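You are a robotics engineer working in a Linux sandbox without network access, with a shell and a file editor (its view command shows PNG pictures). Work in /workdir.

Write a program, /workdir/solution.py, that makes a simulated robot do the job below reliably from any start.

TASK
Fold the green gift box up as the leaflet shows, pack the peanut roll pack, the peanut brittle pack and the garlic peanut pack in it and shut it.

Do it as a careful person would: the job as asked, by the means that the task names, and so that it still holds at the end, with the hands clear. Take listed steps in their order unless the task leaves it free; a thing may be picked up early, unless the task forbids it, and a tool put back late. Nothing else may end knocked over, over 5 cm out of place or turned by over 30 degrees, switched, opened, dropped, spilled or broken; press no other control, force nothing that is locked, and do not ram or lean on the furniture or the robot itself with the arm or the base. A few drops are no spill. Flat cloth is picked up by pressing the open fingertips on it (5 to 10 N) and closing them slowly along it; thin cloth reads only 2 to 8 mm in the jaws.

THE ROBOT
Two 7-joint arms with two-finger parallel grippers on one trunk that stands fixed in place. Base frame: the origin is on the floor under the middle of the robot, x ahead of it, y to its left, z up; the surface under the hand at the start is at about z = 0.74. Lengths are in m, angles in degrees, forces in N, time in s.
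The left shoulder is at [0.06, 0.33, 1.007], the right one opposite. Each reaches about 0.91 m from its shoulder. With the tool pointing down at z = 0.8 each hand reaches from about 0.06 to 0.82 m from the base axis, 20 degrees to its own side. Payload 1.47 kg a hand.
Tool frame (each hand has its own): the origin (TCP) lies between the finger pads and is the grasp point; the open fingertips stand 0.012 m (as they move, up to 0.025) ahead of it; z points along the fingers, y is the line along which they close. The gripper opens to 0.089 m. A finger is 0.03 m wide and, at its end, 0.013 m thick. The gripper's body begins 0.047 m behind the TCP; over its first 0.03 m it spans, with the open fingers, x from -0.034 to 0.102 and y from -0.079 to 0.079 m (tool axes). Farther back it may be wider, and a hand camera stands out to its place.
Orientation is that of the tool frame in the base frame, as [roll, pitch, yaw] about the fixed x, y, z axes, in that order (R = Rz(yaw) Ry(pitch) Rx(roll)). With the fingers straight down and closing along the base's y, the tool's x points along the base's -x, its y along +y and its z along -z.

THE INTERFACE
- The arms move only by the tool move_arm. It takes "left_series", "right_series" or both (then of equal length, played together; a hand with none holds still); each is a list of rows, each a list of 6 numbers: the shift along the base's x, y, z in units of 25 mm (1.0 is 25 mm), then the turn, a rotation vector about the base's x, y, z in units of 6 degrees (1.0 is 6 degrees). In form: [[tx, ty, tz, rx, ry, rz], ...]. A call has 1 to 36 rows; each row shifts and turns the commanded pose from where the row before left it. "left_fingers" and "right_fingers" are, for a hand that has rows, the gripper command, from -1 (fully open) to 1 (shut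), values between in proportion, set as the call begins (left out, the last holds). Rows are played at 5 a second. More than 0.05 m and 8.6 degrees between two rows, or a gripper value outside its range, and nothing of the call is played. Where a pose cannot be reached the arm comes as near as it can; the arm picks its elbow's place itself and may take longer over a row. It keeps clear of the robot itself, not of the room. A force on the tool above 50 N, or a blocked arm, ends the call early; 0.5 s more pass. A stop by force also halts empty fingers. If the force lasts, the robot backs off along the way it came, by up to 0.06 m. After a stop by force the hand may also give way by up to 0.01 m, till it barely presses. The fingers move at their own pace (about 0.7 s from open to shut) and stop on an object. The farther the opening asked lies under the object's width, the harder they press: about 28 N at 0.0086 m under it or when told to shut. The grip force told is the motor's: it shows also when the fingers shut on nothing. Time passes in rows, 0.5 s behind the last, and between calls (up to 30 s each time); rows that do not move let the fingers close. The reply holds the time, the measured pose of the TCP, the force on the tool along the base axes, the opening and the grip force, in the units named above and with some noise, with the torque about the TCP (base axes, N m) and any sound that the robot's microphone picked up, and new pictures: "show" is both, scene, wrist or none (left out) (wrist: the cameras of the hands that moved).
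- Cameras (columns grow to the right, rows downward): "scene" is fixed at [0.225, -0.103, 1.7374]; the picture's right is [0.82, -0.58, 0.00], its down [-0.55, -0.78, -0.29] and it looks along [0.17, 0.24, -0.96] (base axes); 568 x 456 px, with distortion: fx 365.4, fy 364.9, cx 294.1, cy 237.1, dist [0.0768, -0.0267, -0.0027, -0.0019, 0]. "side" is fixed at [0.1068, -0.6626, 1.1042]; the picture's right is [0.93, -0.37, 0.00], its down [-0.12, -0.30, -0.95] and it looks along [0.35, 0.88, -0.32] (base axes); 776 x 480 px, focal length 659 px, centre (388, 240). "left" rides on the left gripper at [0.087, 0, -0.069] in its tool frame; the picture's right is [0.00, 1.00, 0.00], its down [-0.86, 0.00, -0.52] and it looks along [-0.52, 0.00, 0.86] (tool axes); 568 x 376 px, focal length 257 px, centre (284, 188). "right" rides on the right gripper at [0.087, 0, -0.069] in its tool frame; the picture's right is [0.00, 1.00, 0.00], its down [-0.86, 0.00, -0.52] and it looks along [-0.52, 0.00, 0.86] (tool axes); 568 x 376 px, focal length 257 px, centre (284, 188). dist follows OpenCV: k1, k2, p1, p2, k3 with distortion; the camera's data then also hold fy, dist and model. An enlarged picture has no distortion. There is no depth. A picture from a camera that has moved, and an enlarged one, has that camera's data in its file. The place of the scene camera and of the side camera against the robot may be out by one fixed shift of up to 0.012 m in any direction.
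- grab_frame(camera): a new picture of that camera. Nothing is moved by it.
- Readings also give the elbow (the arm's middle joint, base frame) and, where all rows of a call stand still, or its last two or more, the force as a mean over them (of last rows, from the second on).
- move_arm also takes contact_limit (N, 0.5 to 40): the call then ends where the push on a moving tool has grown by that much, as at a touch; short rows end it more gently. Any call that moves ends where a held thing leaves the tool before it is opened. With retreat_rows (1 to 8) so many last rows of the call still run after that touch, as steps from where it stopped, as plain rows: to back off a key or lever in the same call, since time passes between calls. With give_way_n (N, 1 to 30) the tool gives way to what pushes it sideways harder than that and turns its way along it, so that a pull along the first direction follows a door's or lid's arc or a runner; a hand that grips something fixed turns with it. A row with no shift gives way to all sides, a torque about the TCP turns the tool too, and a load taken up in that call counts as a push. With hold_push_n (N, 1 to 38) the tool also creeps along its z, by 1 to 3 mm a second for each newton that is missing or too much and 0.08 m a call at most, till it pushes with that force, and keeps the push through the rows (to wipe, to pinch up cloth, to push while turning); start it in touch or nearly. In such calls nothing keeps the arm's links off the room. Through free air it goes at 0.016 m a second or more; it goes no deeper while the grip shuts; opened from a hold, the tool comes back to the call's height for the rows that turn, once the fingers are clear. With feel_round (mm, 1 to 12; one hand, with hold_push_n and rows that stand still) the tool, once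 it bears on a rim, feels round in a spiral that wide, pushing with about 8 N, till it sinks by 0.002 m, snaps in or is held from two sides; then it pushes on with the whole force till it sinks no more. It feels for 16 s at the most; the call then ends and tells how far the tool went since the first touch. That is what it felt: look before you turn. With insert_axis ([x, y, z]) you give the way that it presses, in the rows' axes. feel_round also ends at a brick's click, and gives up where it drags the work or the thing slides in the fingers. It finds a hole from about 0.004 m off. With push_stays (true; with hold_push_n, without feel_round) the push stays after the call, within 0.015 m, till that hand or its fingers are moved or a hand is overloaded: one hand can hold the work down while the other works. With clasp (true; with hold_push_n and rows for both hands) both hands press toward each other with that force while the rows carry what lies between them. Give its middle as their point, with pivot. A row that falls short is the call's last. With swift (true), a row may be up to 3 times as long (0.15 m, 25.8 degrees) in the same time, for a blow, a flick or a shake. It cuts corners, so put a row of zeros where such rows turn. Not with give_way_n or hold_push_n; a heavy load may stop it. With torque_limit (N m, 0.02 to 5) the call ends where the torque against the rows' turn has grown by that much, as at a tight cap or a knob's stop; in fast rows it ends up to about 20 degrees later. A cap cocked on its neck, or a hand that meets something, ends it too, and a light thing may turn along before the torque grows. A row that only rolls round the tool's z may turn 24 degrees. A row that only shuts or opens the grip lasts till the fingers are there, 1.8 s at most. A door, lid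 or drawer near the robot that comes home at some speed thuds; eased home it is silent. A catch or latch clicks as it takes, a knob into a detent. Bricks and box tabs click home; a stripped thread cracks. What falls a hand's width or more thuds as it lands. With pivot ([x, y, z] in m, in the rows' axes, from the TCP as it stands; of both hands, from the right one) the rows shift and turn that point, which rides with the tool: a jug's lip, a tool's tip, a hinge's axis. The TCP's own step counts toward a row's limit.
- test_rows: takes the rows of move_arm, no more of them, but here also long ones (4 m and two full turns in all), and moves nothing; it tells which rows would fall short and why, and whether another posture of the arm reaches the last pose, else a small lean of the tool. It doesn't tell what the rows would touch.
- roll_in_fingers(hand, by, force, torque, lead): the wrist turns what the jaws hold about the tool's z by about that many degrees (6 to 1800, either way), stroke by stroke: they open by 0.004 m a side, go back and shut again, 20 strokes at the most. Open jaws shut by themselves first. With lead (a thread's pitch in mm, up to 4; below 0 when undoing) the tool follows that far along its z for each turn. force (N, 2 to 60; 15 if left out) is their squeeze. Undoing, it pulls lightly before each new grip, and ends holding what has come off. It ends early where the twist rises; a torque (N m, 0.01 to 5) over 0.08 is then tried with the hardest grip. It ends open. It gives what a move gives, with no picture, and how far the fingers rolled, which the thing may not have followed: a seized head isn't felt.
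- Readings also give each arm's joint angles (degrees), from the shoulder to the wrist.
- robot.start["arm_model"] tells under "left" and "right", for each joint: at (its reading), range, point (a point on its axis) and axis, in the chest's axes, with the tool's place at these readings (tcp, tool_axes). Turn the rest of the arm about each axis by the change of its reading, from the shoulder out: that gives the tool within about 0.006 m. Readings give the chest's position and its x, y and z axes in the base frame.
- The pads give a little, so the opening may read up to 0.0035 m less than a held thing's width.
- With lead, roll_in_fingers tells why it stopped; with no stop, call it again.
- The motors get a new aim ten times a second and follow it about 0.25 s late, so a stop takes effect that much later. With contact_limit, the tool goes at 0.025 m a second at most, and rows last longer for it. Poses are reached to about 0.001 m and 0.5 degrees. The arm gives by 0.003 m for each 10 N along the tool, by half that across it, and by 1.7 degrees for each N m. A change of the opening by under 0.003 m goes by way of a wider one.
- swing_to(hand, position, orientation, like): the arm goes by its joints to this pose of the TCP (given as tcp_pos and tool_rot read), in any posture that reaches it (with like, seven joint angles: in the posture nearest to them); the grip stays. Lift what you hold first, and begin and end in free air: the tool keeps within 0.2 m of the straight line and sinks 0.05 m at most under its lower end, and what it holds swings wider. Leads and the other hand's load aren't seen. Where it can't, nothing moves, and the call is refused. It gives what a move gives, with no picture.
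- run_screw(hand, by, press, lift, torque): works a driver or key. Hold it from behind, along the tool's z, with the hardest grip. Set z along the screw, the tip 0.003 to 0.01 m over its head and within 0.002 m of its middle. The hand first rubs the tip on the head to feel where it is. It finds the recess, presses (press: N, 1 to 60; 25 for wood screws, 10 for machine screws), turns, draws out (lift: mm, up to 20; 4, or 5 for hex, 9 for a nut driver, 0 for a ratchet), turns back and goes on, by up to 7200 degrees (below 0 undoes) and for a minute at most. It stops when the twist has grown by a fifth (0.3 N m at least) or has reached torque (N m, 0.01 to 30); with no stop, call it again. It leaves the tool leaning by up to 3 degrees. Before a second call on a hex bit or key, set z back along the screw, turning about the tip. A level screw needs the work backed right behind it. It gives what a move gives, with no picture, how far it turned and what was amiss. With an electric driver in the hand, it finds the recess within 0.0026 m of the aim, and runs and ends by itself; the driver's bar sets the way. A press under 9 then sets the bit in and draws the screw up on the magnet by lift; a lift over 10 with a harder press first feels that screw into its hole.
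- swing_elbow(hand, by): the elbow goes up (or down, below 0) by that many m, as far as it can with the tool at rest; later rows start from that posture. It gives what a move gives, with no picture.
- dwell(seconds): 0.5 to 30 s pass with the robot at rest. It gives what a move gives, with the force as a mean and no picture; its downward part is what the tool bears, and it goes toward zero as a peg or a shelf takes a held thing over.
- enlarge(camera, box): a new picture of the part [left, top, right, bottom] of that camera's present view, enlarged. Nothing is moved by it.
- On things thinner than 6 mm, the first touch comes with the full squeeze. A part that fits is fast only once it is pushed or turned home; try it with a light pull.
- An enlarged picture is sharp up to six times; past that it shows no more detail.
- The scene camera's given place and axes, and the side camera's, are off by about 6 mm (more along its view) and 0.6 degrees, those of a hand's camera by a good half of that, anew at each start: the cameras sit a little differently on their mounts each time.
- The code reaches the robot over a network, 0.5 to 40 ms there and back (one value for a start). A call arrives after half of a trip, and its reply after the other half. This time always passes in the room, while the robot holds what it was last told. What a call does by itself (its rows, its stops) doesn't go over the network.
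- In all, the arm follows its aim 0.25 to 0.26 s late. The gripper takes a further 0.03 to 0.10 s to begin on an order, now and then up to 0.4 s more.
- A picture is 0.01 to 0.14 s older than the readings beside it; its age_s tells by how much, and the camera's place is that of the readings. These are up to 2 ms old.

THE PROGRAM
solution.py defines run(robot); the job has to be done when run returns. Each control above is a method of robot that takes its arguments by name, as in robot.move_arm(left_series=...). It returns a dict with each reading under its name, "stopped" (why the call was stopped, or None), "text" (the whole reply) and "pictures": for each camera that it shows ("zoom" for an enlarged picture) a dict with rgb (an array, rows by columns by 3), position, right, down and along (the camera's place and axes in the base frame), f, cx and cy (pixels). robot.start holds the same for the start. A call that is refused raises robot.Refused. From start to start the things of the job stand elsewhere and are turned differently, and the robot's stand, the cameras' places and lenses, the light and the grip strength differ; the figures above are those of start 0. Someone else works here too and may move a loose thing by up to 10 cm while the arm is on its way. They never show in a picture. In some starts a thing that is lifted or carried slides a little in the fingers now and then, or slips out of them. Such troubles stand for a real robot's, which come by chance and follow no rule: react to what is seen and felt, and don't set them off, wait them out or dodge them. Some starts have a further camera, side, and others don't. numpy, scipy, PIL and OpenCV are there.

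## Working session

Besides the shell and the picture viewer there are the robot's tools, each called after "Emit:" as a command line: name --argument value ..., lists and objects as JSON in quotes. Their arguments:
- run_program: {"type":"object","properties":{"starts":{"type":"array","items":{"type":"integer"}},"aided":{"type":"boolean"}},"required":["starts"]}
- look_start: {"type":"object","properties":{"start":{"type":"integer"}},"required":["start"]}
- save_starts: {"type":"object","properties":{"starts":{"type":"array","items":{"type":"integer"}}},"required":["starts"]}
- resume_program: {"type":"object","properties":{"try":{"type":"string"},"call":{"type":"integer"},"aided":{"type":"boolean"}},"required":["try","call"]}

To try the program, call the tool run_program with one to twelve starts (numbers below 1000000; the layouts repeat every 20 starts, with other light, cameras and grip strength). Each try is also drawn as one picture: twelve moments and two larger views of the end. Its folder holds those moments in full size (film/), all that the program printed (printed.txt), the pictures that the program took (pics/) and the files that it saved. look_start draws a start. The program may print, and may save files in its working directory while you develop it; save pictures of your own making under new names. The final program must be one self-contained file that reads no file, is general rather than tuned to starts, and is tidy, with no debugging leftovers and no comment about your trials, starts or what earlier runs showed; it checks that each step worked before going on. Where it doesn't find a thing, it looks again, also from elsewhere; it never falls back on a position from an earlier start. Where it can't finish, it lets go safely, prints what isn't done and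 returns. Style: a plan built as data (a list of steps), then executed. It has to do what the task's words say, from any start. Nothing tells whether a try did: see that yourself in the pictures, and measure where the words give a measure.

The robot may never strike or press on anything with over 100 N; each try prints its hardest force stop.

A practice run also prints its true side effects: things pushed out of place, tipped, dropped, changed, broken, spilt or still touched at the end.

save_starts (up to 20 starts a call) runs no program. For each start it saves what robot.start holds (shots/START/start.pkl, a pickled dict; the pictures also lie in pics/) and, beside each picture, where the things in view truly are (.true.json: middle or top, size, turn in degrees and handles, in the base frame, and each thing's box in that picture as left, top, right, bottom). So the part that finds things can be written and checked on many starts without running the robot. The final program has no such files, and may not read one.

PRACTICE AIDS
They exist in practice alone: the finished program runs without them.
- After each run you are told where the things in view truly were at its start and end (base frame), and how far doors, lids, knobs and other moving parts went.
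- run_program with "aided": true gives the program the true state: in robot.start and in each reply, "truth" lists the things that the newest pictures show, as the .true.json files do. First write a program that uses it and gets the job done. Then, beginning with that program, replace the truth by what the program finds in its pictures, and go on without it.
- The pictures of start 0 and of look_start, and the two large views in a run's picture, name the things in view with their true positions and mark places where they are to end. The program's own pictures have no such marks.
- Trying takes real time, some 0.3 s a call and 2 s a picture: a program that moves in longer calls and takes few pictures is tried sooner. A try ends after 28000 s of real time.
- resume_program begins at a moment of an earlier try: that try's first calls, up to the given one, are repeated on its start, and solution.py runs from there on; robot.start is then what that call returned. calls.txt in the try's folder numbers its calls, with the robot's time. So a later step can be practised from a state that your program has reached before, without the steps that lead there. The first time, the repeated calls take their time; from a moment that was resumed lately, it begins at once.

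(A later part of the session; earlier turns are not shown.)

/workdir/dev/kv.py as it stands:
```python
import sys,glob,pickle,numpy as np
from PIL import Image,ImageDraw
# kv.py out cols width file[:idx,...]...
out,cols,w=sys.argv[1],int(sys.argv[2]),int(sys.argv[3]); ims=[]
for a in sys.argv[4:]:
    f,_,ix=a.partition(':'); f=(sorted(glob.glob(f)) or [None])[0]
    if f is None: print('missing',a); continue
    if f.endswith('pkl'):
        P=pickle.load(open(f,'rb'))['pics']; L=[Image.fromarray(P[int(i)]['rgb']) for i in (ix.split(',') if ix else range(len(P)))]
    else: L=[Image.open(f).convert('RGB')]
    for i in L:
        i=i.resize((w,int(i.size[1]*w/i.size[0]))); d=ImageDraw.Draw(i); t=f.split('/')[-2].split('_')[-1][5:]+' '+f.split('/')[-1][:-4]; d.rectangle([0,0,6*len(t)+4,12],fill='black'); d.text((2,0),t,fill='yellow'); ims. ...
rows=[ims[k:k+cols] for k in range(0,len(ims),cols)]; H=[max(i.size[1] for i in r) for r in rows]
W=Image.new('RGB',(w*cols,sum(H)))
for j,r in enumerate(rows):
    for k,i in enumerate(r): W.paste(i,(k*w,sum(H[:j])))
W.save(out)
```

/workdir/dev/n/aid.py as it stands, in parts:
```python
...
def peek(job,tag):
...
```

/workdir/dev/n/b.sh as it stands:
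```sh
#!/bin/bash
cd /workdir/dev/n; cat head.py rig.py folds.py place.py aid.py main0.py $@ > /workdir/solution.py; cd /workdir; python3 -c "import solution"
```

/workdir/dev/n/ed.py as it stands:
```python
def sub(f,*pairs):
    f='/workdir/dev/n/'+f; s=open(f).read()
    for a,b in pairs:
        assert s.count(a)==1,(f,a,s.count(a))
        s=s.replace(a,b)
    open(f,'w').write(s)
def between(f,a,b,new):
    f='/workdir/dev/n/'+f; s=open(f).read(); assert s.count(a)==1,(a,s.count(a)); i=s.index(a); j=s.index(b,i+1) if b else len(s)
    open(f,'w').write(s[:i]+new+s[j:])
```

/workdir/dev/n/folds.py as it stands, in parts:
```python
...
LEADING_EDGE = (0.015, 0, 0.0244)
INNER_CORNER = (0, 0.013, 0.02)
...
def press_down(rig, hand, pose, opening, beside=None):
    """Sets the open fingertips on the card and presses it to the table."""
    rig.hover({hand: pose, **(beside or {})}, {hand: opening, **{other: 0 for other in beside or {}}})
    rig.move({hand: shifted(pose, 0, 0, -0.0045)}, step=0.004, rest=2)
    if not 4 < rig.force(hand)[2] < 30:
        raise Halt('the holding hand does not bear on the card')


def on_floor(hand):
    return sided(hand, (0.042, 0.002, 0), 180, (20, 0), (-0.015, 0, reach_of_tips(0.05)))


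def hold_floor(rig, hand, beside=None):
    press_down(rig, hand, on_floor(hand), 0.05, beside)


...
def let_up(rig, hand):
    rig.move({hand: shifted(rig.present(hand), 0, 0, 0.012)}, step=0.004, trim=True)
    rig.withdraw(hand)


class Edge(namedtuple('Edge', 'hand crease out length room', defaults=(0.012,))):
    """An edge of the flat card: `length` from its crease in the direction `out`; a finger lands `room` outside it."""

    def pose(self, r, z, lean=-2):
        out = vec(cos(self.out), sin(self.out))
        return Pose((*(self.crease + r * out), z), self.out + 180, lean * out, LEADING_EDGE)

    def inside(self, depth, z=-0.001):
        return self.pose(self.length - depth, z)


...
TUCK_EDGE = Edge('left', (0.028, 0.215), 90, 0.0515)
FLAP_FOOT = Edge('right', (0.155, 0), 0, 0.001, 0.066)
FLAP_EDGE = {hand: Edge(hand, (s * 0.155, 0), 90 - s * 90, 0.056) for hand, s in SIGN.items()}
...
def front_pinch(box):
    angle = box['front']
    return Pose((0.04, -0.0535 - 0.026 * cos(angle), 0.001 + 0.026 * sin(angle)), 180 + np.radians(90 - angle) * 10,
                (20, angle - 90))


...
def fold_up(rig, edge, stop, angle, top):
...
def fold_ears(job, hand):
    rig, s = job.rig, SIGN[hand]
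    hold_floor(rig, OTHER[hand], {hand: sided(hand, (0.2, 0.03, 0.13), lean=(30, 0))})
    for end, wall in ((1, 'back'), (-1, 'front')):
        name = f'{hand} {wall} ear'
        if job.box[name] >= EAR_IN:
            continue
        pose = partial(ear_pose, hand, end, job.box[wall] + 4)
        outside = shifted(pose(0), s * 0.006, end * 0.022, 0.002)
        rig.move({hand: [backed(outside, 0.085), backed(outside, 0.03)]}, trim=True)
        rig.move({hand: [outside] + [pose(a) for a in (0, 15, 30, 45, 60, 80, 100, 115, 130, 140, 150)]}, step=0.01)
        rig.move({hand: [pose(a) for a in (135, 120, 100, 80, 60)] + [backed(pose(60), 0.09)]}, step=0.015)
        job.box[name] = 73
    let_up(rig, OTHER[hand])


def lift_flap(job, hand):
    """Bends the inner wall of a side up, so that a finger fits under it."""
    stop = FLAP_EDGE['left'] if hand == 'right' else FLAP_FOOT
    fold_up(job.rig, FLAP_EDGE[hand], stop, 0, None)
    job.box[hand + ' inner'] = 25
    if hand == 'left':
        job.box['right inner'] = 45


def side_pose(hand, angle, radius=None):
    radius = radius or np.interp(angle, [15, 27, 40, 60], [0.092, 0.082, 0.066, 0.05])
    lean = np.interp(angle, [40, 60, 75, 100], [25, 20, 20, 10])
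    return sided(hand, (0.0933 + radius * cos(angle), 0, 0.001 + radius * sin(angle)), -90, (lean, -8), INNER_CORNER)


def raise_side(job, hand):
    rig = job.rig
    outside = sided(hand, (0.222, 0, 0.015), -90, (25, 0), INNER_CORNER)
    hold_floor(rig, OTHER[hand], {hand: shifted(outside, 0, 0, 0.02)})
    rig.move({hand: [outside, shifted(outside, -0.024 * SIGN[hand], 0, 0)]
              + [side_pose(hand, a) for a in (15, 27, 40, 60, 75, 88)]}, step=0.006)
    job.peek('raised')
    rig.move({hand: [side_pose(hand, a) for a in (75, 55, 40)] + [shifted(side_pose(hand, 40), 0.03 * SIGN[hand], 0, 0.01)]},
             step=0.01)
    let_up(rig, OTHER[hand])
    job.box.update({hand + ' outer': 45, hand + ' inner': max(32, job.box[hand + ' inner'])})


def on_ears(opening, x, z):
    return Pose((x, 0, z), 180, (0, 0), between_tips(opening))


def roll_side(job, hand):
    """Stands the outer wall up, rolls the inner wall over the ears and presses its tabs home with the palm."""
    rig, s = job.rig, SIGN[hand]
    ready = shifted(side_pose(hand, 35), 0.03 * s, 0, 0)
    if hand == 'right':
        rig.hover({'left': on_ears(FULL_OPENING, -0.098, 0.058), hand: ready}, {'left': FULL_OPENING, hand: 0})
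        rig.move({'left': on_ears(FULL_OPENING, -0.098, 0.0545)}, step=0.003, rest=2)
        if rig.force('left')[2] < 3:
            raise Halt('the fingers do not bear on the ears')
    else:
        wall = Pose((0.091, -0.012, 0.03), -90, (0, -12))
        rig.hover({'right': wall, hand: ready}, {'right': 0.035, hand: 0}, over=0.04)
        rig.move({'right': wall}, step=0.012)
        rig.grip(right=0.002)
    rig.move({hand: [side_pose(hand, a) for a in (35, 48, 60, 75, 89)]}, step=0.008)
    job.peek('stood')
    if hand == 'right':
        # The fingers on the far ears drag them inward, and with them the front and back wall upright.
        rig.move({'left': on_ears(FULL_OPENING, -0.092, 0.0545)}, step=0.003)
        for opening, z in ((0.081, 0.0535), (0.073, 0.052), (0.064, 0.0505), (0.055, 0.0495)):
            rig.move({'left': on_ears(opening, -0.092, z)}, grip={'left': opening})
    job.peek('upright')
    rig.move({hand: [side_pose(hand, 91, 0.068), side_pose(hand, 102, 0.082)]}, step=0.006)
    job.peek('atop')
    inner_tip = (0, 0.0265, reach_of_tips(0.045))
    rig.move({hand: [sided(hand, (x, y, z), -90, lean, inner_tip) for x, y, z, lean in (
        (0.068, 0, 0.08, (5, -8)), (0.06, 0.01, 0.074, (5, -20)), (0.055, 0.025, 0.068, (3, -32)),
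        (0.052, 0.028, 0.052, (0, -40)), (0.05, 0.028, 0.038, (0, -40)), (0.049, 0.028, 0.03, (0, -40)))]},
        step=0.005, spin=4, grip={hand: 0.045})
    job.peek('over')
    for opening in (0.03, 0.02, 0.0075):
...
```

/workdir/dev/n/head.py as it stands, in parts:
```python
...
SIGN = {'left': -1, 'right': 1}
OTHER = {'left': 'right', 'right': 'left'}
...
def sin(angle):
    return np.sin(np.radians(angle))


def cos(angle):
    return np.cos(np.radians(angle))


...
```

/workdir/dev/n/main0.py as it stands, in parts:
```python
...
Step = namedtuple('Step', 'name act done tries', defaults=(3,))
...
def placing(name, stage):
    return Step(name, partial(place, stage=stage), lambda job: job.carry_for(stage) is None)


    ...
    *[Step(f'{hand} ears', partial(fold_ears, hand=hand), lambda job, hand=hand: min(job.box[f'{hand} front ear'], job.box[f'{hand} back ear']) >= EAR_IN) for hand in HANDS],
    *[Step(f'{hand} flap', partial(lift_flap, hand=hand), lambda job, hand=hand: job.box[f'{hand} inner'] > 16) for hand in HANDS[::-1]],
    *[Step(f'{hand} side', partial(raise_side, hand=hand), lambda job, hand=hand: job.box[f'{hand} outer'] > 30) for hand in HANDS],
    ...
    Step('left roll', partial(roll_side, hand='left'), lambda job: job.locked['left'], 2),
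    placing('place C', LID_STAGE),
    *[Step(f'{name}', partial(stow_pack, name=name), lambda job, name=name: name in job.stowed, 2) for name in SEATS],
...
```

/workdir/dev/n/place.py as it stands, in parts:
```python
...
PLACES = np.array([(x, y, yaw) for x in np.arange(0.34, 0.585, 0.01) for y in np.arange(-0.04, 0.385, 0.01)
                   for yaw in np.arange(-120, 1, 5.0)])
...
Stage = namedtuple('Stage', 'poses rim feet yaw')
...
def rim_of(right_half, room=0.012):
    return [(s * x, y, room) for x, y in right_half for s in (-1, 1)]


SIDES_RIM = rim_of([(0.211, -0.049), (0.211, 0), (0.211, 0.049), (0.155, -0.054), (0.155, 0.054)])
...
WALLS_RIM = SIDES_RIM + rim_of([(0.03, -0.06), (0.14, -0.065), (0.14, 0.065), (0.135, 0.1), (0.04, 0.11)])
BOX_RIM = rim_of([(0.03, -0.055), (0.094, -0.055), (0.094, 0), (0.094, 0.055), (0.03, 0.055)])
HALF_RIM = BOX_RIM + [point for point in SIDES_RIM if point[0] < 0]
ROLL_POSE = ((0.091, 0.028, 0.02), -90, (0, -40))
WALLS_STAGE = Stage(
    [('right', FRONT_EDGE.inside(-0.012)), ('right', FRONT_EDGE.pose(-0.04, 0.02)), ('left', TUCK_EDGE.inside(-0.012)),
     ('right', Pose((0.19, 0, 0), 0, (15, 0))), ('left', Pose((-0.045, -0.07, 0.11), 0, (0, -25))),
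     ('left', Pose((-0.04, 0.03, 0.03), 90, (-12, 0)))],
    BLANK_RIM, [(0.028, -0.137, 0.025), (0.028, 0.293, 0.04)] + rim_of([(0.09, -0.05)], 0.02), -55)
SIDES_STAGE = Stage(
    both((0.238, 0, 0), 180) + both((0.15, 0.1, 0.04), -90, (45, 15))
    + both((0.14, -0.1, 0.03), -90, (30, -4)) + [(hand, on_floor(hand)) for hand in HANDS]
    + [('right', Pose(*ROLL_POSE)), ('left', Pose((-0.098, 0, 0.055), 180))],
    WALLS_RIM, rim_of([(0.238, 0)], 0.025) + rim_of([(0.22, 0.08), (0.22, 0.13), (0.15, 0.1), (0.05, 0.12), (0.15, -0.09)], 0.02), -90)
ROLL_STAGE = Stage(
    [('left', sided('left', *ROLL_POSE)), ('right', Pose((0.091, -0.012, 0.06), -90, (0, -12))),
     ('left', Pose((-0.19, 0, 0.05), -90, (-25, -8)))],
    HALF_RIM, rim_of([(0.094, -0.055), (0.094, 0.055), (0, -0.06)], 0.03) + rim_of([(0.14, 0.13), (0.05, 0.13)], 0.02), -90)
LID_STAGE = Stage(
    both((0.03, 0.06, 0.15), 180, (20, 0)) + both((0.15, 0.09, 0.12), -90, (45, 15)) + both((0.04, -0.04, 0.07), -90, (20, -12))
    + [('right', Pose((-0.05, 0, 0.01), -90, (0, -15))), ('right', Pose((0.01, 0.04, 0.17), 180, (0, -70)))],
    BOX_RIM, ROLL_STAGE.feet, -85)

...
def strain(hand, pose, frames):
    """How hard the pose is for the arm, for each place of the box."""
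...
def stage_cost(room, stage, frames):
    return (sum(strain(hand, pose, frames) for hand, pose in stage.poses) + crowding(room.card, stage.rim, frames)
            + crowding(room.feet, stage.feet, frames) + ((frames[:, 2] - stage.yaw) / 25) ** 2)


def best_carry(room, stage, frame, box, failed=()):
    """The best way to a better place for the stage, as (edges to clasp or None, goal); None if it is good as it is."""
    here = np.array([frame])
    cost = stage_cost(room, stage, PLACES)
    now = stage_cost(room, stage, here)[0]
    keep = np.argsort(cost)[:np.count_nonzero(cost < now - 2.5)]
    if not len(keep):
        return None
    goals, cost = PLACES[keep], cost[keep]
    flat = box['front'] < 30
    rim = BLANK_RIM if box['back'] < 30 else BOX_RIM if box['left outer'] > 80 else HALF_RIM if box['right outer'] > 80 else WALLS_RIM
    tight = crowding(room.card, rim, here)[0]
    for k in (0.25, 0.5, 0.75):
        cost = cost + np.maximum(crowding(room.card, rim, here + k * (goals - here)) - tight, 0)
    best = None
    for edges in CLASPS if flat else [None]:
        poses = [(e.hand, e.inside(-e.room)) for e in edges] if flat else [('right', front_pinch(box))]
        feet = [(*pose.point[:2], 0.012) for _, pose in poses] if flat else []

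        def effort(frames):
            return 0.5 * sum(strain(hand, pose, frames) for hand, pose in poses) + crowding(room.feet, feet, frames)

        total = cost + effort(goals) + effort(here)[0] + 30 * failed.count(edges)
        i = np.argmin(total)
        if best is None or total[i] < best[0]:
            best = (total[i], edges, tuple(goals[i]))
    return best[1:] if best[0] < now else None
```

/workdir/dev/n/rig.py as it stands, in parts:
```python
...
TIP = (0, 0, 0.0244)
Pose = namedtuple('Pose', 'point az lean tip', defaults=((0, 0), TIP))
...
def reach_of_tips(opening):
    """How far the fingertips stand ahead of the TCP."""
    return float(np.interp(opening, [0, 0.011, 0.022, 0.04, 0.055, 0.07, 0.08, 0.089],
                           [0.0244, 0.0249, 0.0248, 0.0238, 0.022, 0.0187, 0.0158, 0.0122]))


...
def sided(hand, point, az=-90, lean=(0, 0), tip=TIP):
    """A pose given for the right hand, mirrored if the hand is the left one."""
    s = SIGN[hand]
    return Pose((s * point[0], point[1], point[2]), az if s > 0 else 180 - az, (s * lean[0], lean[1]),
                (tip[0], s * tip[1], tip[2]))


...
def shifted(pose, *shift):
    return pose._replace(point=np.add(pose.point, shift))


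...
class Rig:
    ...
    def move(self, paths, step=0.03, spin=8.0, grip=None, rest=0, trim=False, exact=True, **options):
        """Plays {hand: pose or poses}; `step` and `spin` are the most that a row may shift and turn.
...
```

```bash
cd /workdir; cat runs/047_start8/printed.txt | cut -c1-220 | head -50; ls runs/047_start8 runs/047_start5 | tr '\n' ' '
```

```text
   carry 0 [  0.47   0.11 -50.  ]
 > 26 place A  | off -0.4 1.4 yaw -0.3 | F [ 0 -1 -1] [0 0 0]
  . 38 arc60 front=63 | F [-1.8  4.2  2.6] [ 0.5 -3.4  1.3] [ 24.7 265.5   0. ] [ 27.2 -81.6  42.5]
 > 51 front front=76 | off -0.5 -0.3 yaw 0.1 | F [0 0 0] [1 0 0]
  . 62 arc60 front=93 tuck=58 | F [-3.6  8.9  8.5] [ 1.7 -9.2  5.3] [ 25.7 245.4  44. ] [ 28.  -52.4  -0.2]
 > 75 tuck up front=76 | off -1.0 9.4 yaw 1.0 | F [0 0 0] [ 0  0 -1]
 > 99 swing back=64 front=75 tuck=7 | off -1.6 0.9 yaw -0.3 | F [0 0 0] [0 0 0]
 > 118 back back=75 front=75 tuck=6 | off -0.2 -4.4 yaw 1.1 | F [ 0 -1  0] [ 0  0 -1]
   carry None [  0.54   0.05 -90.  ]
 > 132 place B back=72 tuck=6 | off 0.2 -0.0 yaw 0.0 | F [0 0 1] [0 1 0]
 > 150 left ears back=66 front=72 LBE=74 LFE=75 tuck=6 | off -0.4 0.3 yaw 0.2 | F [0 0 0] [0 0 0]
 > 168 right ears back=64 front=71 LBE=74 LFE=75 RBE=75 RFE=76 tuck=6 | off 0.2 0.5 yaw -0.1 | F [ 0 -1 -1] [-1  0 -1]
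  . 177 arc60 LBE=74 LFE=75 RBE=75 RFE=76 RI=51 RO=3 RT=13 | F [-4.6 -0.4  4.8] [ 0.8 -0.   0.5] [-208.3    1.6   -0. ] [179.5   1.6  44. ]
 > 185 right flap back=65 front=71 LBE=74 LFE=75 RBE=75 RFE=76 RI=22 tuck=6 | off 2.9 1.1 yaw -0.2 | F [-1  0  0] [0 0 0]
  . 198 arc60 LBE=74 LFE=75 LI=52 LT=7 RBE=75 RFE=75 RI=75 RO=5 RT=12 | F [-4.6 -2.1  6.9] [ 6.3 -2.1  6.5] [-184.9    1.2   45.9] [155.9   1.5  -0. ]
 > 206 left flap back=64 front=71 LBE=74 LFE=75 LI=22 RBE=75 RFE=75 RI=42 tuck=6 | off -38.8 3.4 yaw -1.0 | F [ 0  0 -1] [1 0 1]
 > 212 raised back=64 front=71 LBE=73 LFE=75 LI=130 LO=5 LT=8 RBE=75 RFE=75 | off 0.6 1.2 yaw 0.2 | F [0 0 1] [ 1 -2  9]
 > 221 left side back=64 front=71 LBE=73 LFE=74 LI=73 RBE=71 RFE=71 RI=41 tuck=6 | off -26.0 2.5 yaw 2.0 | F [ 0 -1  0] [-1  0 -1]
 > 227 raised back=64 front=71 LBE=73 LFE=74 LO=3 RBE=71 RFE=71 RI=71 | off 0.2 0.4 yaw -0.0 | F [-2 -3 11] [ 0  0 -1]
 > 236 right side back=64 LBE=73 LFE=74 LI=73 RBE=71 RFE=71 RI=49 tuck=6 | off -0.0 0.8 yaw 0.0 | F [ 0  0 -1] [1 0 1]
 > 243 stood back=57 front=76 LBE=74 LFE=75 LO=3 RBE=71 RFE=71 RI=48 | off -85.9 -5.7 yaw 0.9 | F [0 0 0] [0 0 0]
 > 250 upright back=57 front=76 LBE=74 LFE=75 LO=3 RBE=71 RFE=71 RI=47 | off -86.1 -5.7 yaw 0.9 | F [1 0 0] [0 0 0]
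 > 253 atop back=57 front=76 LBE=74 LFE=75 RBE=71 RFE=71 RI=49 | off -86.2 -5.8 yaw 1.1 | F [0 0 0] [ 0 -1  0]
 > 256 over back=58 front=76 LBE=74 LFE=75 RBE=71 RFE=71 RI=24 RT=-4 | off -104.7 -4.6 yaw 1.3 | F [0 0 0] [-1  0  0]
 > 261 pinched back=58 front=76 LBE=74 LFE=75 RBE=71 RFE=71 RI=21 RT=-3 | off -110.2 -4.4 yaw 1.1 | F [0 0 0] [ 0  1 -1]
 > 265 press back=59 front=76 LBE=74 LFE=75 RBE=71 RFE=71 RI=4 RT=-4 | off -111.4 -4.3 yaw 1.5 | F [-1  0  1] [0 0 3]
 > 268 press back=59 front=76 LBE=74 LFE=75 RBE=71 RFE=71 RI=4 RT=-4 | off -111.4 -4.3 yaw 1.5 | F [ 0  0 -1] [ 4 -6 14]
 > 271 press back=59 front=76 LBE=74 LFE=75 RBE=71 RFE=71 RI=4 RT=-4 | off -111.9 -3.7 yaw 1.2 | F [0 0 0] [ 8 -7 28]
 > 274 press back=59 front=76 LBE=74 LFE=75 RBE=71 RFE=71 RI=4 RT=-4 | off -111.9 -3.7 yaw 1.2 | F [ 0  0 -1] [  9 -11  35]
 > 277 press back=59 front=76 LBE=74 LFE=75 RBE=71 RFE=71 RI=4 RT=-4 | off -111.9 -3.7 yaw 1.2 | F [0 0 0] [  9 -13  38]
 > 280 press back=59 front=76 LBE=74 LFE=75 RBE=71 RFE=71 RI=4 RT=-4 | off -112.1 -3.7 yaw 1.2 | F [0 0 0] [ 11 -11  39]
 > 282 pressed back=59 front=76 LBE=74 LFE=75 RBE=71 RFE=71 RI=4 RT=-4 | off -112.1 -3.7 yaw 1.2 | F [0 0 0] [ 11 -11  39]
 > 295 right roll back=59 front=76 LBE=74 LFE=75 LI=72 RFE=71 RI=23 tuck=6 | off -111.7 -3.7 yaw 1.5 | F [0 0 0] [0 1 0]
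 > 302 stood back=58 LBE=74 LFE=76 LI=72 LO=3 RBE=71 RFE=71 RI=23 | off 0.3 -0.3 yaw -0.1 | F [-1  0  5] [0 1 0]
 > 309 upright back=73 LBE=84 LFE=90 LI=72 LO=3 RBE=67 RFE=65 RI=23 | off -0.1 -1.3 yaw -0.7 | F [-1 -1 10] [3 1 1]
 > 312 atop back=79 LBE=87 LFE=93 LI=72 LO=3 RBE=66 RFE=63 | off -0.1 -1.3 yaw -0.7 z 1 tilt 1 | F [0 0 6] [0 1 0]
 > 315 over back=83 LBE=86 LFE=91 LI=72 LO=3 RBE=48 RFE=63 | off -0.3 2.1 yaw 0.3 | F [0 0 6] [0 0 0]
 > 320 pinched back=82 LBE=86 LFE=91 LI=72 LO=3 RBE=50 RFE=63 | off -0.2 2.0 yaw 0.3 | F [-1  0  7] [ 0 -1  0]
 > 324 press back=82 LBE=86 LFE=90 LI=72 LO=3 RBE=54 RFE=62 RI=23 | off -0.2 2.0 yaw 0.3 | F [1 1 5] [ 1 -2  7]
 > 327 press back=82 LBE=86 LFE=90 LI=72 LO=3 RBE=56 RFE=63 RI=23 | off -0.2 2.0 yaw 0.3 | F [0 1 4] [ 5 -6 18]
 > 330 press back=82 LBE=86 LFE=90 LI=72 LO=3 RBE=58 RFE=64 RI=23 | off -0.5 2.7 yaw 0.6 | F [-1  0  4] [ 9 -9 28]
 > 333 press back=82 LBE=86 LFE=90 LI=72 LO=3 RBE=58 RFE=65 RI=23 | off -0.5 2.7 yaw 0.6 | F [ 1 -1  4] [ 11 -10  32]
 > 336 press back=82 LBE=86 LFE=90 LI=72 LO=3 RBE=58 RFE=65 RI=23 | off -0.9 2.7 yaw 0.6 | F [-1 -1  4] [ 11 -11  35]
 > 339 pressed back=82 LBE=86 LFE=90 LI=72 LO=3 RBE=58 RFE=66 RI=23 | off -0.9 2.7 yaw 0.6 | F [0 1 5] [ 11 -10  37]
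 > 352 right roll back=75 front=76 LBE=74 LFE=75 LI=72 RBE=58 RFE=61 RI=23 tuck=6 | off -0.6 2.4 yaw 0.5 | F [1 0 0] [0 0 1]
GIVE UP right roll 352
runs/047_start5: calls.txt film film.png k005_survey1.pkl k010_survey2.pkl k027_place_A.pkl k051_front.pkl k075_tuck_up.pkl k099_swing.pkl k118_back.pkl k132_place_B.pkl k150_left_ears.pkl k167_right_ears.pkl k185_right_flap.pkl k210_left_flap.pkl k235_left_flap.pkl k260_left_flap.pkl p038_arc60.jpg p062_arc60.jpg p177_arc60.jpg p195_halt.jpg p220_halt.jpg p245_halt.jpg pics printed.txt s195_halt.jpg s220_halt.jpg s245_halt.jpg solution.py  runs/047_start8: calls.txt film film.png k005_survey1.pkl k010_survey2.pkl k026_place_A.pkl k051_front.pkl k075_tuck_up.pkl k099_swing.pkl k118_back.pkl k132_place_B.pkl k150_left_ears.pkl k168_right_ears.pkl k185_right_flap.pkl k206_left_flap.pkl k221_left_side.pkl k236_right_side.pkl k295_right_roll.pkl k352_right_roll.pkl p038_arc60.jpg p062_arc60.jpg p177_arc60.jpg p198_arc60.jpg p211_raised.jpg p226_raised.jpg p242_stood.jpg p249_upright.jpg p252_atop.jpg p255_over.jpg p260_pinched.jpg p264_press.jpg p267_press.jpg p270_press.jpg p273_press.jpg p276_press.jpg p279_press.jpg p281_pressed.jpg p301_stood.jpg p308_upright.jpg p311_atop.jpg p314_over.jpg p319_pinched.jpg p323_press.jpg p326_press.jpg p329_press.jpg p332_press.jpg p335_press.jpg p338_pressed.jpg pics printed.txt s211_raised.jpg s226_raised.jpg s242_stood.jpg s249_upright.jpg s252_atop.jpg s255_over.jpg s260_pinched.jpg s264_press.jpg s267_press.jpg s270_press.jpg s273_press.jpg s276_press.jpg s279_press.jpg s281_pressed.jpg s301_stood.jpg s308_upright.jpg s311_atop.jpg s314_over.jpg s319_pinched.jpg s323_press.jpg s326_press.jpg s329_press.jpg s332_press.jpg s335_press.jpg s338_pressed.jpg solution.py 
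```

```bash
cd /workdir; mkdir -p v; python3 dev/kv.py v/m.png 4 480 runs/047_start8/k185_right_flap.pkl:2 runs/047_start8/p198_arc60.jpg runs/047_start8/k206_left_flap.pkl:2 runs/047_start8/s211_raised.jpg runs/047_start8/k221_left_side.pkl:2 runs/047_start8/s226_raised.jpg runs/047_start8/k236_right_side.pkl:2 runs/047_start8/s242_stood.jpg runs/047_start5/k185_right_flap.pkl:2 runs/047_start5/p195_halt.jpg runs/047_start5/s195_halt.jpg runs/047_start5/k210_left_flap.pkl:2
```

```text
(no output)
```

View /workdir/v/m.png

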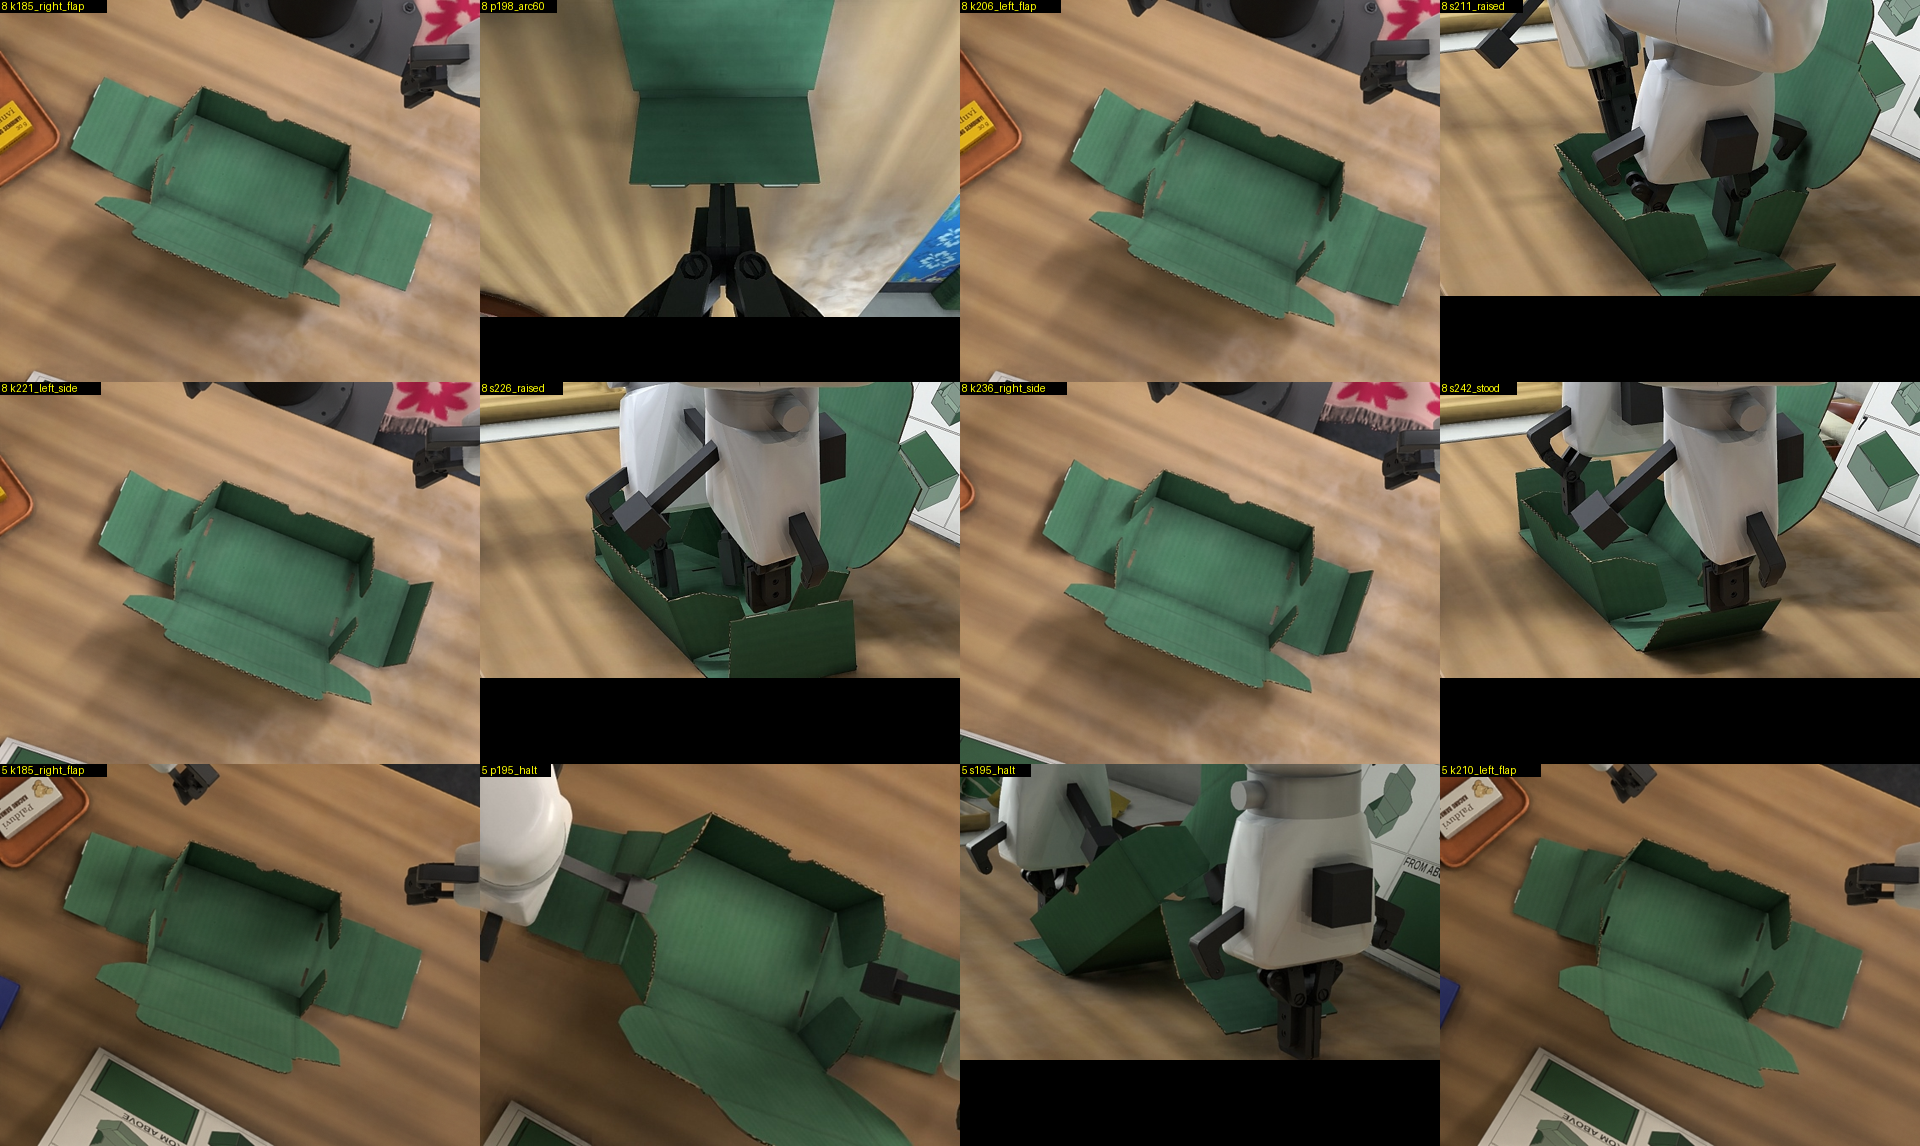

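```bash
cd /workdir/dev/n; cat ed.py plantest.py; cat > /tmp/e1.py <<'EOF'
from ed import *
sub('folds.py',
("""def on_floor(hand):
    return sided(hand, (0.042, 0.002, 0), 180, (20, 0), (-0.015, 0, reach_of_tips(0.05)))


def hold_floor(rig, hand, beside=None):
    press_down(rig, hand, on_floor(hand), 0.05, beside)
""","""def on_floor(hand, x=0.042, lean=20):
    return sided(hand, (x, 0.002, 0), 180, (lean, 0), (-0.015, 0, reach_of_tips(0.05)))
"""),
("""class Edge(namedtuple('Edge', 'hand crease out length room', defaults=(0.012,))):""",
 """class Edge(namedtuple('Edge', 'hand crease out length room camera', defaults=(0.012, 180))):"""),
("""self.out + 180, lean * out, LEADING_EDGE)""","""self.out + self.camera, lean * out,
                    (-0.015 * cos(self.camera), 0, TIP[2]))"""),
("""FLAP_FOOT = Edge('right', (0.155, 0), 0, 0.001, 0.066)""","""SIDE_FOOT = Edge('left', (-0.0933, 0), 180, 0.0008, 0.095, 0)"""),
("""    hold_floor(rig, OTHER[hand], {hand: sided(hand, (0.2, 0.03, 0.13), lean=(30, 0))})""",
 """    press_down(rig, OTHER[hand], on_floor(OTHER[hand]), 0.05, {hand: sided(hand, (0.2, 0.03, 0.13), lean=(30, 0))})"""),
("""    ready = shifted(side_pose(hand, 35), 0.03 * s, 0, 0)
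""","""    ready = beside_wall(hand)
"""),
("""    rig.move({hand: [side_pose(hand, a) for a in (35, 48, 60, 75, 89)]}, step=0.008)
""","""    rig.move({hand: standing_up(hand)}, step=0.008)
"""),
("""[side_pose(hand, 91, 0.068), side_pose(hand, 102, 0.082)]""","""[side_pose(hand, 91, 0.068), side_pose(hand, 102, 0.082)]"""),
("return Pose((0.04, -0.0535 - 0.026","return Pose((0.03, -0.0535 - 0.026"),
)
between('folds.py','def lift_flap','def on_ears','''def lift_flap(job, hand):
    """Bends the inner wall of a side up, so that a finger fits under it."""
    stop = SIDE_FOOT if hand == 'right' and job.box['left outer'] > 20 else FLAP_EDGE[OTHER[hand]]
    fold_up(job.rig, FLAP_EDGE[hand], stop, 0, None)
    job.box[hand + ' inner'] = 23


def side_pose(hand, angle, radius):
    lean = np.interp(angle, [40, 60, 75, 100], [25, 20, 20, 10])
    return sided(hand, (0.0933 + radius * cos(angle), 0, 0.001 + radius * sin(angle)), -90, (lean, -8), INNER_CORNER)


def beside_wall(hand):
    return side_pose(hand, 18, 0.095)


def standing_up(hand):
    return [side_pose(hand, a, r) for a, r in ((18, 0.05), (35, 0.047), (50, 0.047), (62, 0.047), (75, 0.048), (89, 0.05))]


def raise_side(job, hand):
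    """Lifts the side by its inner wall till a finger fits under the outer wall, then stands that up."""
    rig, holder = job.rig, OTHER[hand]
    flat = job.box[hand + ' outer'] < 22
    outside = side_pose(hand, 6.3, 0.13) if flat else beside_wall(hand)
    floor = on_floor(holder, 0.03, 12) if job.box[holder + ' outer'] > 20 else on_floor(holder)
    press_down(rig, holder, floor, 0.05, {hand: shifted(outside, 0, 0, 0.02)})
    if flat:
        near = np.interp(job.box[hand + ' inner'], [23, 45], [0.105, 0.086])
        rig.move({hand: [outside, side_pose(hand, 8, near), side_pose(hand, 15, near - 0.013)]
                  + [side_pose(hand, a, 0.08) for a in (27, 40, 55, 70, 82)]}, step=0.006)
        job.peek('raised')
        rig.move({hand: [side_pose(hand, 70, 0.08), side_pose(hand, 55, 0.08), side_pose(hand, 38, 0.088)]}, step=0.01)
    rig.move({hand: [beside_wall(hand)] + standing_up(hand)}, step=0.008)
    job.peek('stood')
    rig.move({hand: standing_up(hand)[-2:1:-1] + [beside_wall(hand)]}, step=0.01)
    let_up(rig, holder)
    job.box.update({hand + ' outer': 46, hand + ' inner': max(32, job.box[hand + ' inner'])})


''')
sub('place.py',
("""    + [('right', Pose(*ROLL_POSE)), ('left', Pose((-0.098, 0, 0.055), 180))],
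    WALLS_RIM, rim_of([(0.238, 0)], 0.025) + rim_of([(0.22, 0.08), (0.22, 0.13), (0.15, 0.1), (0.05, 0.12), (0.15, -0.09)], 0.02), -90)
ROLL_STAGE = Stage(
    [('left', sided('left', *ROLL_POSE)), ('right', Pose((0.091, -0.012, 0.06), -90, (0, -12))),
     ('left', Pose((-0.19, 0, 0.05), -90, (-25, -8)))],
    HALF_RIM, rim_of([(0.094, -0.055), (0.094, 0.055), (0, -0.06)], 0.03) + rim_of([(0.14, 0.13), (0.05, 0.13)], 0.02), -90)
""","""    + [('left', SIDE_FOOT.inside(0))],
    WALLS_RIM, rim_of([(0.238, 0)], 0.03) + rim_of([(0.2, 0.1), (0.15, 0.1), (0.05, 0.12), (0.15, -0.09)], 0.02), -90)
BOX_FEET = rim_of([(0.094, -0.055), (0.094, 0.055), (0, -0.06)], 0.03) + rim_of([(0.14, 0.13), (0.05, 0.13)], 0.02)
ROLL_STAGE = {
    hand: Stage([(hand, sided(hand, *ROLL_POSE)), (hand, beside_wall(hand)), (OTHER[hand], holder)],
                BOX_RIM, BOX_FEET + [(0.2 * SIGN[hand], 0, 0.025)], -90)
    for hand, holder in (('right', Pose((-0.098, 0, 0.055), 180)), ('left', Pose((0.091, -0.012, 0.06), -90, (0, -12))))}
"""),
("BOX_RIM, ROLL_STAGE.feet, -85)","BOX_RIM, BOX_FEET, -85)"),
("HALF_RIM = BOX_RIM + [point for point in SIDES_RIM if point[0] < 0]\n",""),
("BOX_RIM if box['left outer'] > 80 else HALF_RIM if box['right outer'] > 80 else WALLS_RIM","BOX_RIM if box['right outer'] > 30 else WALLS_RIM"),
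)
between('main0.py',"    *[Step(f'{hand} flap'","    placing('place C'","""    Step('left flap', partial(lift_flap, hand='left'), lambda job: job.box['left inner'] > 16),
    Step('left side', partial(raise_side, hand='left'), lambda job: job.box['left outer'] > 38),
    Step('right flap', partial(lift_flap, hand='right'), lambda job: job.box['right inner'] > 16),
    Step('right side', partial(raise_side, hand='right'), lambda job: job.box['right outer'] > 38),
    placing('place B1', ROLL_STAGE['right']),
    Step('right roll', partial(roll_side, hand='right'), lambda job: job.locked['right'], 2),
    placing('place B2', ROLL_STAGE['left']),
    Step('left roll', partial(roll_side, hand='left'), lambda job: job.locked['left'], 2),
""")
EOF
PYTHONPATH=. python3 /tmp/e1.py && ./b.sh; sed -n '/^PLAN/,/^FIRST/p' main0.py
```

```text
def sub(f,*pairs):
    f='/workdir/dev/n/'+f; s=open(f).read()
    for a,b in pairs:
        assert s.count(a)==1,(f,a,s.count(a))
        s=s.replace(a,b)
    open(f,'w').write(s)
def between(f,a,b,new):
    f='/workdir/dev/n/'+f; s=open(f).read(); assert s.count(a)==1,(a,s.count(a)); i=s.index(a); j=s.index(b,i+1) if b else len(s)
    open(f,'w').write(s[:i]+new+s[j:])
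import json,glob
src=''.join(open('/workdir/dev/n/%s.py'%n).read() for n in ('head','rig','folds','place'))
exec(src)
EDGE=[.255,.20,.24,.18,.305,.295,.26,.19,.35,.355,.205,.23,.21,.205,.235,.235,.255,.25,.295,.255]
BOARD=[.01,-.04,-.05,-.13,-.23,-.15,-.09,.06,-.17,-.17,-.14,-.23,-.04,-.24,-.01,-.21,-.13,-.04,-.14,.05]
TR={16:(.48,-.29,-96),17:(.46,-.08,-5),19:(.48,-.1,-19),4:(.46,-.26,90),9:(.68,-.28,0),13:(.44,-.31,105),18:(.52,-.14,80)}
def true_room(s,tray):
    X,Y=np.meshgrid(MAP_ORIGIN[0]+MAP_CELL*np.arange(MAP_SHAPE[0]),MAP_ORIGIN[1]+MAP_CELL*np.arange(MAP_SHAPE[1]),indexing='ij')
    e=EDGE[s]; free=(X>e)&(X<e+.465)&~((X>e+.42)&(Y<BOARD[s]))
    u=(X-tray[0])*cos(tray[2])+(Y-tray[1])*sin(tray[2]); v=-(X-tray[0])*sin(tray[2])+(Y-tray[1])*cos(tray[2])
    free&=~((abs(u)<.065)&(abs(v)<.135))
    return room_in(free)
if __name__=='__main__':
  import time
  for s in range(20):
    T={}
    for f in glob.glob(f'/workdir/shots/{s}/pics/*.true.json'):
        for t in json.load(open(f))['things']: T[t['name']]=t
    b=T['green gift box']; tr=T.get('snack tray'); tray=(*tr['centre'][:2],tr['yaw']) if tr else TR[s]
    room=true_room(s,tray); fr=(*b['centre'][:2],b['yaw']); out='%2d (%.2f %.2f %4.0f)'%(s,*fr); t0=time.time()
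    for st,box in ((WALLS_STAGE,{'front':0,'back':0,'left outer':0}),(SIDES_STAGE,{'front':76,'back':76,'left outer':0,'right outer':0}),(ROLL_STAGE,{'front':85,'back':85,'left outer':45,'right outer':90}),(LID_STAGE,{'front':85,'back':85,'left outer':90})):
        out+=' |'
        for k in range(3):
            r=best_carry(room,st,fr,box)
            if r is None: break
            fr=r[1]; out+=' %s(%.2f %.2f %4.0f)'%('w' if r[0] is None else CLASPS.index(r[0]),*fr)
        H=np.array([fr]); out+=' c%.0f/%.0f r%.0f'%(stage_cost(room,st,H)[0],stage_cost(room,st,PLACES).min(),crowding(room.card,st.rim,H)[0]+crowding(room.feet,st.feet,H)[0])
    print(out,'%.1fs'%(time.time()-t0))
PLAN = [
    placing('place A', WALLS_STAGE),
    Step('front', raise_front, lambda job: job.box['front'] > 70, 4),
    Step('tuck up', raise_tuck, lambda job: job.box['tuck'] > 40 or job.box['back'] > 35, 4),
    Step('swing', swing_back, lambda job: job.box['back'] > 35),
    Step('back', press_back, lambda job: job.box['back'] > 70),
    placing('place B', SIDES_STAGE),
    *[Step(f'{hand} ears', partial(fold_ears, hand=hand), lambda job, hand=hand: min(job.box[f'{hand} front ear'], job.box[f'{hand} back ear']) >= EAR_IN) for hand in HANDS],
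    Step('left flap', partial(lift_flap, hand='left'), lambda job: job.box['left inner'] > 16),
    Step('left side', partial(raise_side, hand='left'), lambda job: job.box['left outer'] > 38),
    Step('right flap', partial(lift_flap, hand='right'), lambda job: job.box['right inner'] > 16),
    Step('right side', partial(raise_side, hand='right'), lambda job: job.box['right outer'] > 38),
    placing('place B1', ROLL_STAGE['right']),
    Step('right roll', partial(roll_side, hand='right'), lambda job: job.locked['right'], 2),
    placing('place B2', ROLL_STAGE['left']),
    Step('left roll', partial(roll_side, hand='left'), lambda job: job.locked['left'], 2),
    placing('place C', LID_STAGE),
    *[Step(f'{name}', partial(stow_pack, name=name), lambda job, name=name: name in job.stowed, 2) for name in SEATS],
    *[Step(f'{hand} wing', partial(fold_wing, hand=hand), lambda job, hand=hand: job.box[f'{hand} wing'] > 62, 2) for hand in HANDS[::-1]],
    Step('tuck', fold_tuck, lambda job: job.box['tuck'] > 60),
    Step('shut', shut_lid, lambda job: job.box['lid'] > 80, 1),
]
FIRST = None
```

```bash
cd /workdir/dev/n; python3 - <<'EOF'
from ed import *
sub('plantest.py',("for st,box in ((WALLS_STAGE,{'front':0,'back':0,'left outer':0}),(SIDES_STAGE,{'front':76,'back':76,'left outer':0,'right outer':0}),(ROLL_STAGE,{'front':85,'back':85,'left outer':45,'right outer':90}),(LID_STAGE,{'front':85,'back':85,'left outer':90})):",
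"for st,box in ((WALLS_STAGE,{'front':0,'back':0,'right outer':0}),(SIDES_STAGE,{'front':76,'back':76,'right outer':0}),(ROLL_STAGE['right'],{'front':70,'back':65,'right outer':45}),(ROLL_STAGE['left'],{'front':85,'back':85,'right outer':90}),(LID_STAGE,{'front':85,'back':85,'right outer':90})):"),
("out+=' c%.0f/%.0f r%.0f'%(stage_cost(room,st,H)[0],stage_cost(room,st,PLACES).min(),","out+=' c%.0f r%.0f'%(stage_cost(room,st,H)[0],"))
EOF
python3 plantest.py
```

```text
 0 (0.47 0.22   19) | 0(0.46 0.15  -40) c3 r0 | w(0.55 0.10  -85) c14 r6 | w(0.51 0.13  -90) c0 r0 | w(0.54 0.13  -75) c1 r0 | w(0.52 0.08  -85) c11 r3 3.1s
 1 (0.33 0.21 -109) | 2(0.44 0.11  -35) 0(0.43 0.12  -35) c4 r0 | w(0.52 0.16  -85) c21 r2 | w(0.51 0.13  -90) c0 r0 | w(0.49 0.09  -80) c4 r0 | w(0.48 0.08  -75) c10 r0 3.5s
 2 (0.41 0.30  -94) | 0(0.45 0.20  -40) 0(0.45 0.19  -40) c7 r0 | w(0.50 0.29  -85) c74 r1 | w(0.53 0.23  -75) c1 r0 | w(0.53 0.15  -75) c3 r0 | w(0.55 0.14  -85) c22 r0 3.4s
 3 (0.40 0.20  -76) | 2(0.42 -0.01    0) 0(0.41 0.11  -35) c7 r0 | w(0.50 0.08  -90) c12 r1 | w(0.48 0.09  -90) c0 r0 | w(0.47 -0.02  -95) c1 r0 | c5 r0 2.3s
 4 (0.46 0.09 -110) | 2(0.45 0.09  -55) c0 r0 | w(0.54 0.07  -85) c6 r0 | c0 r0 | c0 r0 | w(0.53 0.00  -90) c1 r0 1.5s
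 5 (0.47 0.12  -73) | 2(0.45 0.09  -55) c0 r0 | w(0.55 0.09  -85) c7 r0 | c0 r0 | c1 r0 | w(0.53 0.00  -90) c1 r0 1.7s
 6 (0.43 0.17  -49) | 0(0.46 0.11  -45) c0 r0 | w(0.56 0.04  -90) c5 r0 | w(0.52 0.13  -90) c0 r0 | w(0.53 0.00  -90) c0 r0 | c1 r0 2.3s
 7 (0.41 0.18  -23) | 0(0.42 0.13  -30) c8 r0 | w(0.50 0.29  -85) w(0.50 0.19  -90) c48 r6 | w(0.46 0.17  -70) c1 r0 | w(0.46 0.06  -90) c6 r1 | w(0.45 0.06  -80) c20 r5 2.3s
 8 (0.56 0.14  -26) | 0(0.47 0.11  -50) c0 r0 | w(0.54 0.05  -90) c5 r0 | c0 r0 | c1 r0 | w(0.53 0.00  -90) c1 r0 2.0s
 9 (0.54 0.12  -52) | 3(0.52 0.07  -50) 0(0.47 0.11  -50) c0 r0 | w(0.54 0.06  -85) c5 r0 | c0 r0 | c0 r0 | c4 r0 2.0s
10 (0.40 0.12  -27) | 0(0.42 0.13  -40) c3 r0 | w(0.53 0.07  -85) c7 r1 | w(0.49 0.10  -90) c0 r0 | w(0.51 0.02  -90) c0 r0 | c3 r0 2.5s
11 (0.38 0.04  -56) | 0(0.45 0.11  -40) c1 r0 | w(0.54 0.05  -90) c5 r1 | c0 r0 | c1 r0 | w(0.53 0.00  -90) c1 r0 2.4s
12 (0.44 0.21   27) | 0(0.44 0.12  -35) c3 r0 | w(0.53 0.19  -85) c25 r1 | w(0.50 0.17  -80) c0 r0 | w(0.50 0.09  -80) c3 r0 | c11 r0 3.2s
13 (0.38 -0.01 -121) | 2(0.35 0.03  -75) 0(0.42 0.13  -40) c3 r0 | w(0.53 0.05  -90) c5 r0 | w(0.51 0.04  -90) c0 r0 | c1 r0 | w(0.52 0.00  -90) c1 r0 3.0s
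14 (0.39 0.30  -46) | 0(0.45 0.16  -40) c3 r0 | w(0.53 0.21  -85) c36 r3 | c1 r0 | w(0.53 0.13  -80) c3 r0 | w(0.52 0.12  -80) c17 r2 2.7s
15 (0.42 0.14  -35) | 0(0.45 0.11  -40) c1 r0 | w(0.54 0.05  -90) c4 r0 | c0 r0 | c1 r0 | w(0.53 0.00  -90) c1 r0 2.6s
16 (0.37 0.06  -79) | 2(0.44 0.09  -50) c1 r0 | w(0.54 0.04  -90) c4 r0 | c0 r0 | c1 r0 | c3 r0 2.5s
17 (0.36 0.29  -78) | 0(0.46 0.25  -45) 0(0.46 0.22  -45) c19 r6 | w(0.49 0.31  -85) c89 r3 | w(0.56 0.19  -90) c0 r0 | w(0.53 0.19  -70) c4 r0 | w(0.55 0.17  -85) c40 r4 3.5s
18 (0.44 0.18 -114) | 2(0.46 0.15  -55) c2 r0 | w(0.53 0.19  -85) c25 r0 | c0 r0 | w(0.58 0.06  -85) c0 r0 | w(0.54 0.06  -85) c4 r0 2.7s
19 (0.45 0.22  -35) | 0(0.45 0.20  -40) c10 r0 | w(0.50 0.28  -85) c72 r5 | w(0.57 0.23  -90) c0 r0 | w(0.54 0.17  -75) c3 r0 | w(0.51 0.17  -80) c40 r0 2.8s
```

```bash
cd /workdir/dev/n; cat > /tmp/bd.py <<'EOF'
import sys; sys.path.insert(0,'/workdir/dev/n')
from plantest import *
for fr in ((.5,.29,-85),(.49,.31,-85),(.5,.19,-90),(.53,.21,-85)):
    H=np.array([fr]); print(fr,[(h[0],np.round(p.point,2).tolist(),round(strain(h,p,H)[0])) for h,p in SIDES_STAGE.poses if strain(h,p,H)[0]>1.5])
for fr in ((.55,.17,-85),(.51,.17,-80),(.55,.14,-85)):
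    H=np.array([fr]); print(fr,[(h[0],np.round(p.point,2).tolist(),round(strain(h,p,H)[0])) for h,p in LID_STAGE.poses if strain(h,p,H)[0]>1.5])
EOF
python3 /tmp/bd.py
```

```text
(0.5, 0.29, -85) [('l', [-0.15, 0.1, 0.04], 22), ('r', [0.15, 0.1, 0.04], 8), ('l', [-0.14, -0.1, 0.03], 42)]
(0.49, 0.31, -85) [('l', [-0.15, 0.1, 0.04], 25), ('r', [0.15, 0.1, 0.04], 8), ('l', [-0.14, -0.1, 0.03], 51), ('r', [0.04, 0.0, 0.0], 2)]
(0.5, 0.19, -90) [('l', [-0.15, 0.1, 0.04], 14), ('l', [-0.14, -0.1, 0.03], 28)]
(0.53, 0.21, -85) [('l', [-0.15, 0.1, 0.04], 12), ('r', [0.15, 0.1, 0.04], 6), ('l', [-0.14, -0.1, 0.03], 15)]
(0.55, 0.17, -85) [('r', [0.03, 0.06, 0.15], 3), ('l', [-0.15, 0.09, 0.12], 8), ('r', [0.15, 0.09, 0.12], 5), ('r', [-0.05, 0.0, 0.01], 2), ('r', [0.01, 0.04, 0.17], 18)]
(0.51, 0.17, -80) [('l', [-0.15, 0.09, 0.12], 6), ('r', [0.15, 0.09, 0.12], 3), ('l', [-0.04, -0.04, 0.07], 2), ('r', [-0.05, 0.0, 0.01], 2), ('r', [0.01, 0.04, 0.17], 26)]
(0.55, 0.14, -85) [('r', [0.03, 0.06, 0.15], 2), ('l', [-0.15, 0.09, 0.12], 5), ('r', [0.15, 0.09, 0.12], 3), ('r', [0.01, 0.04, 0.17], 11)]
```

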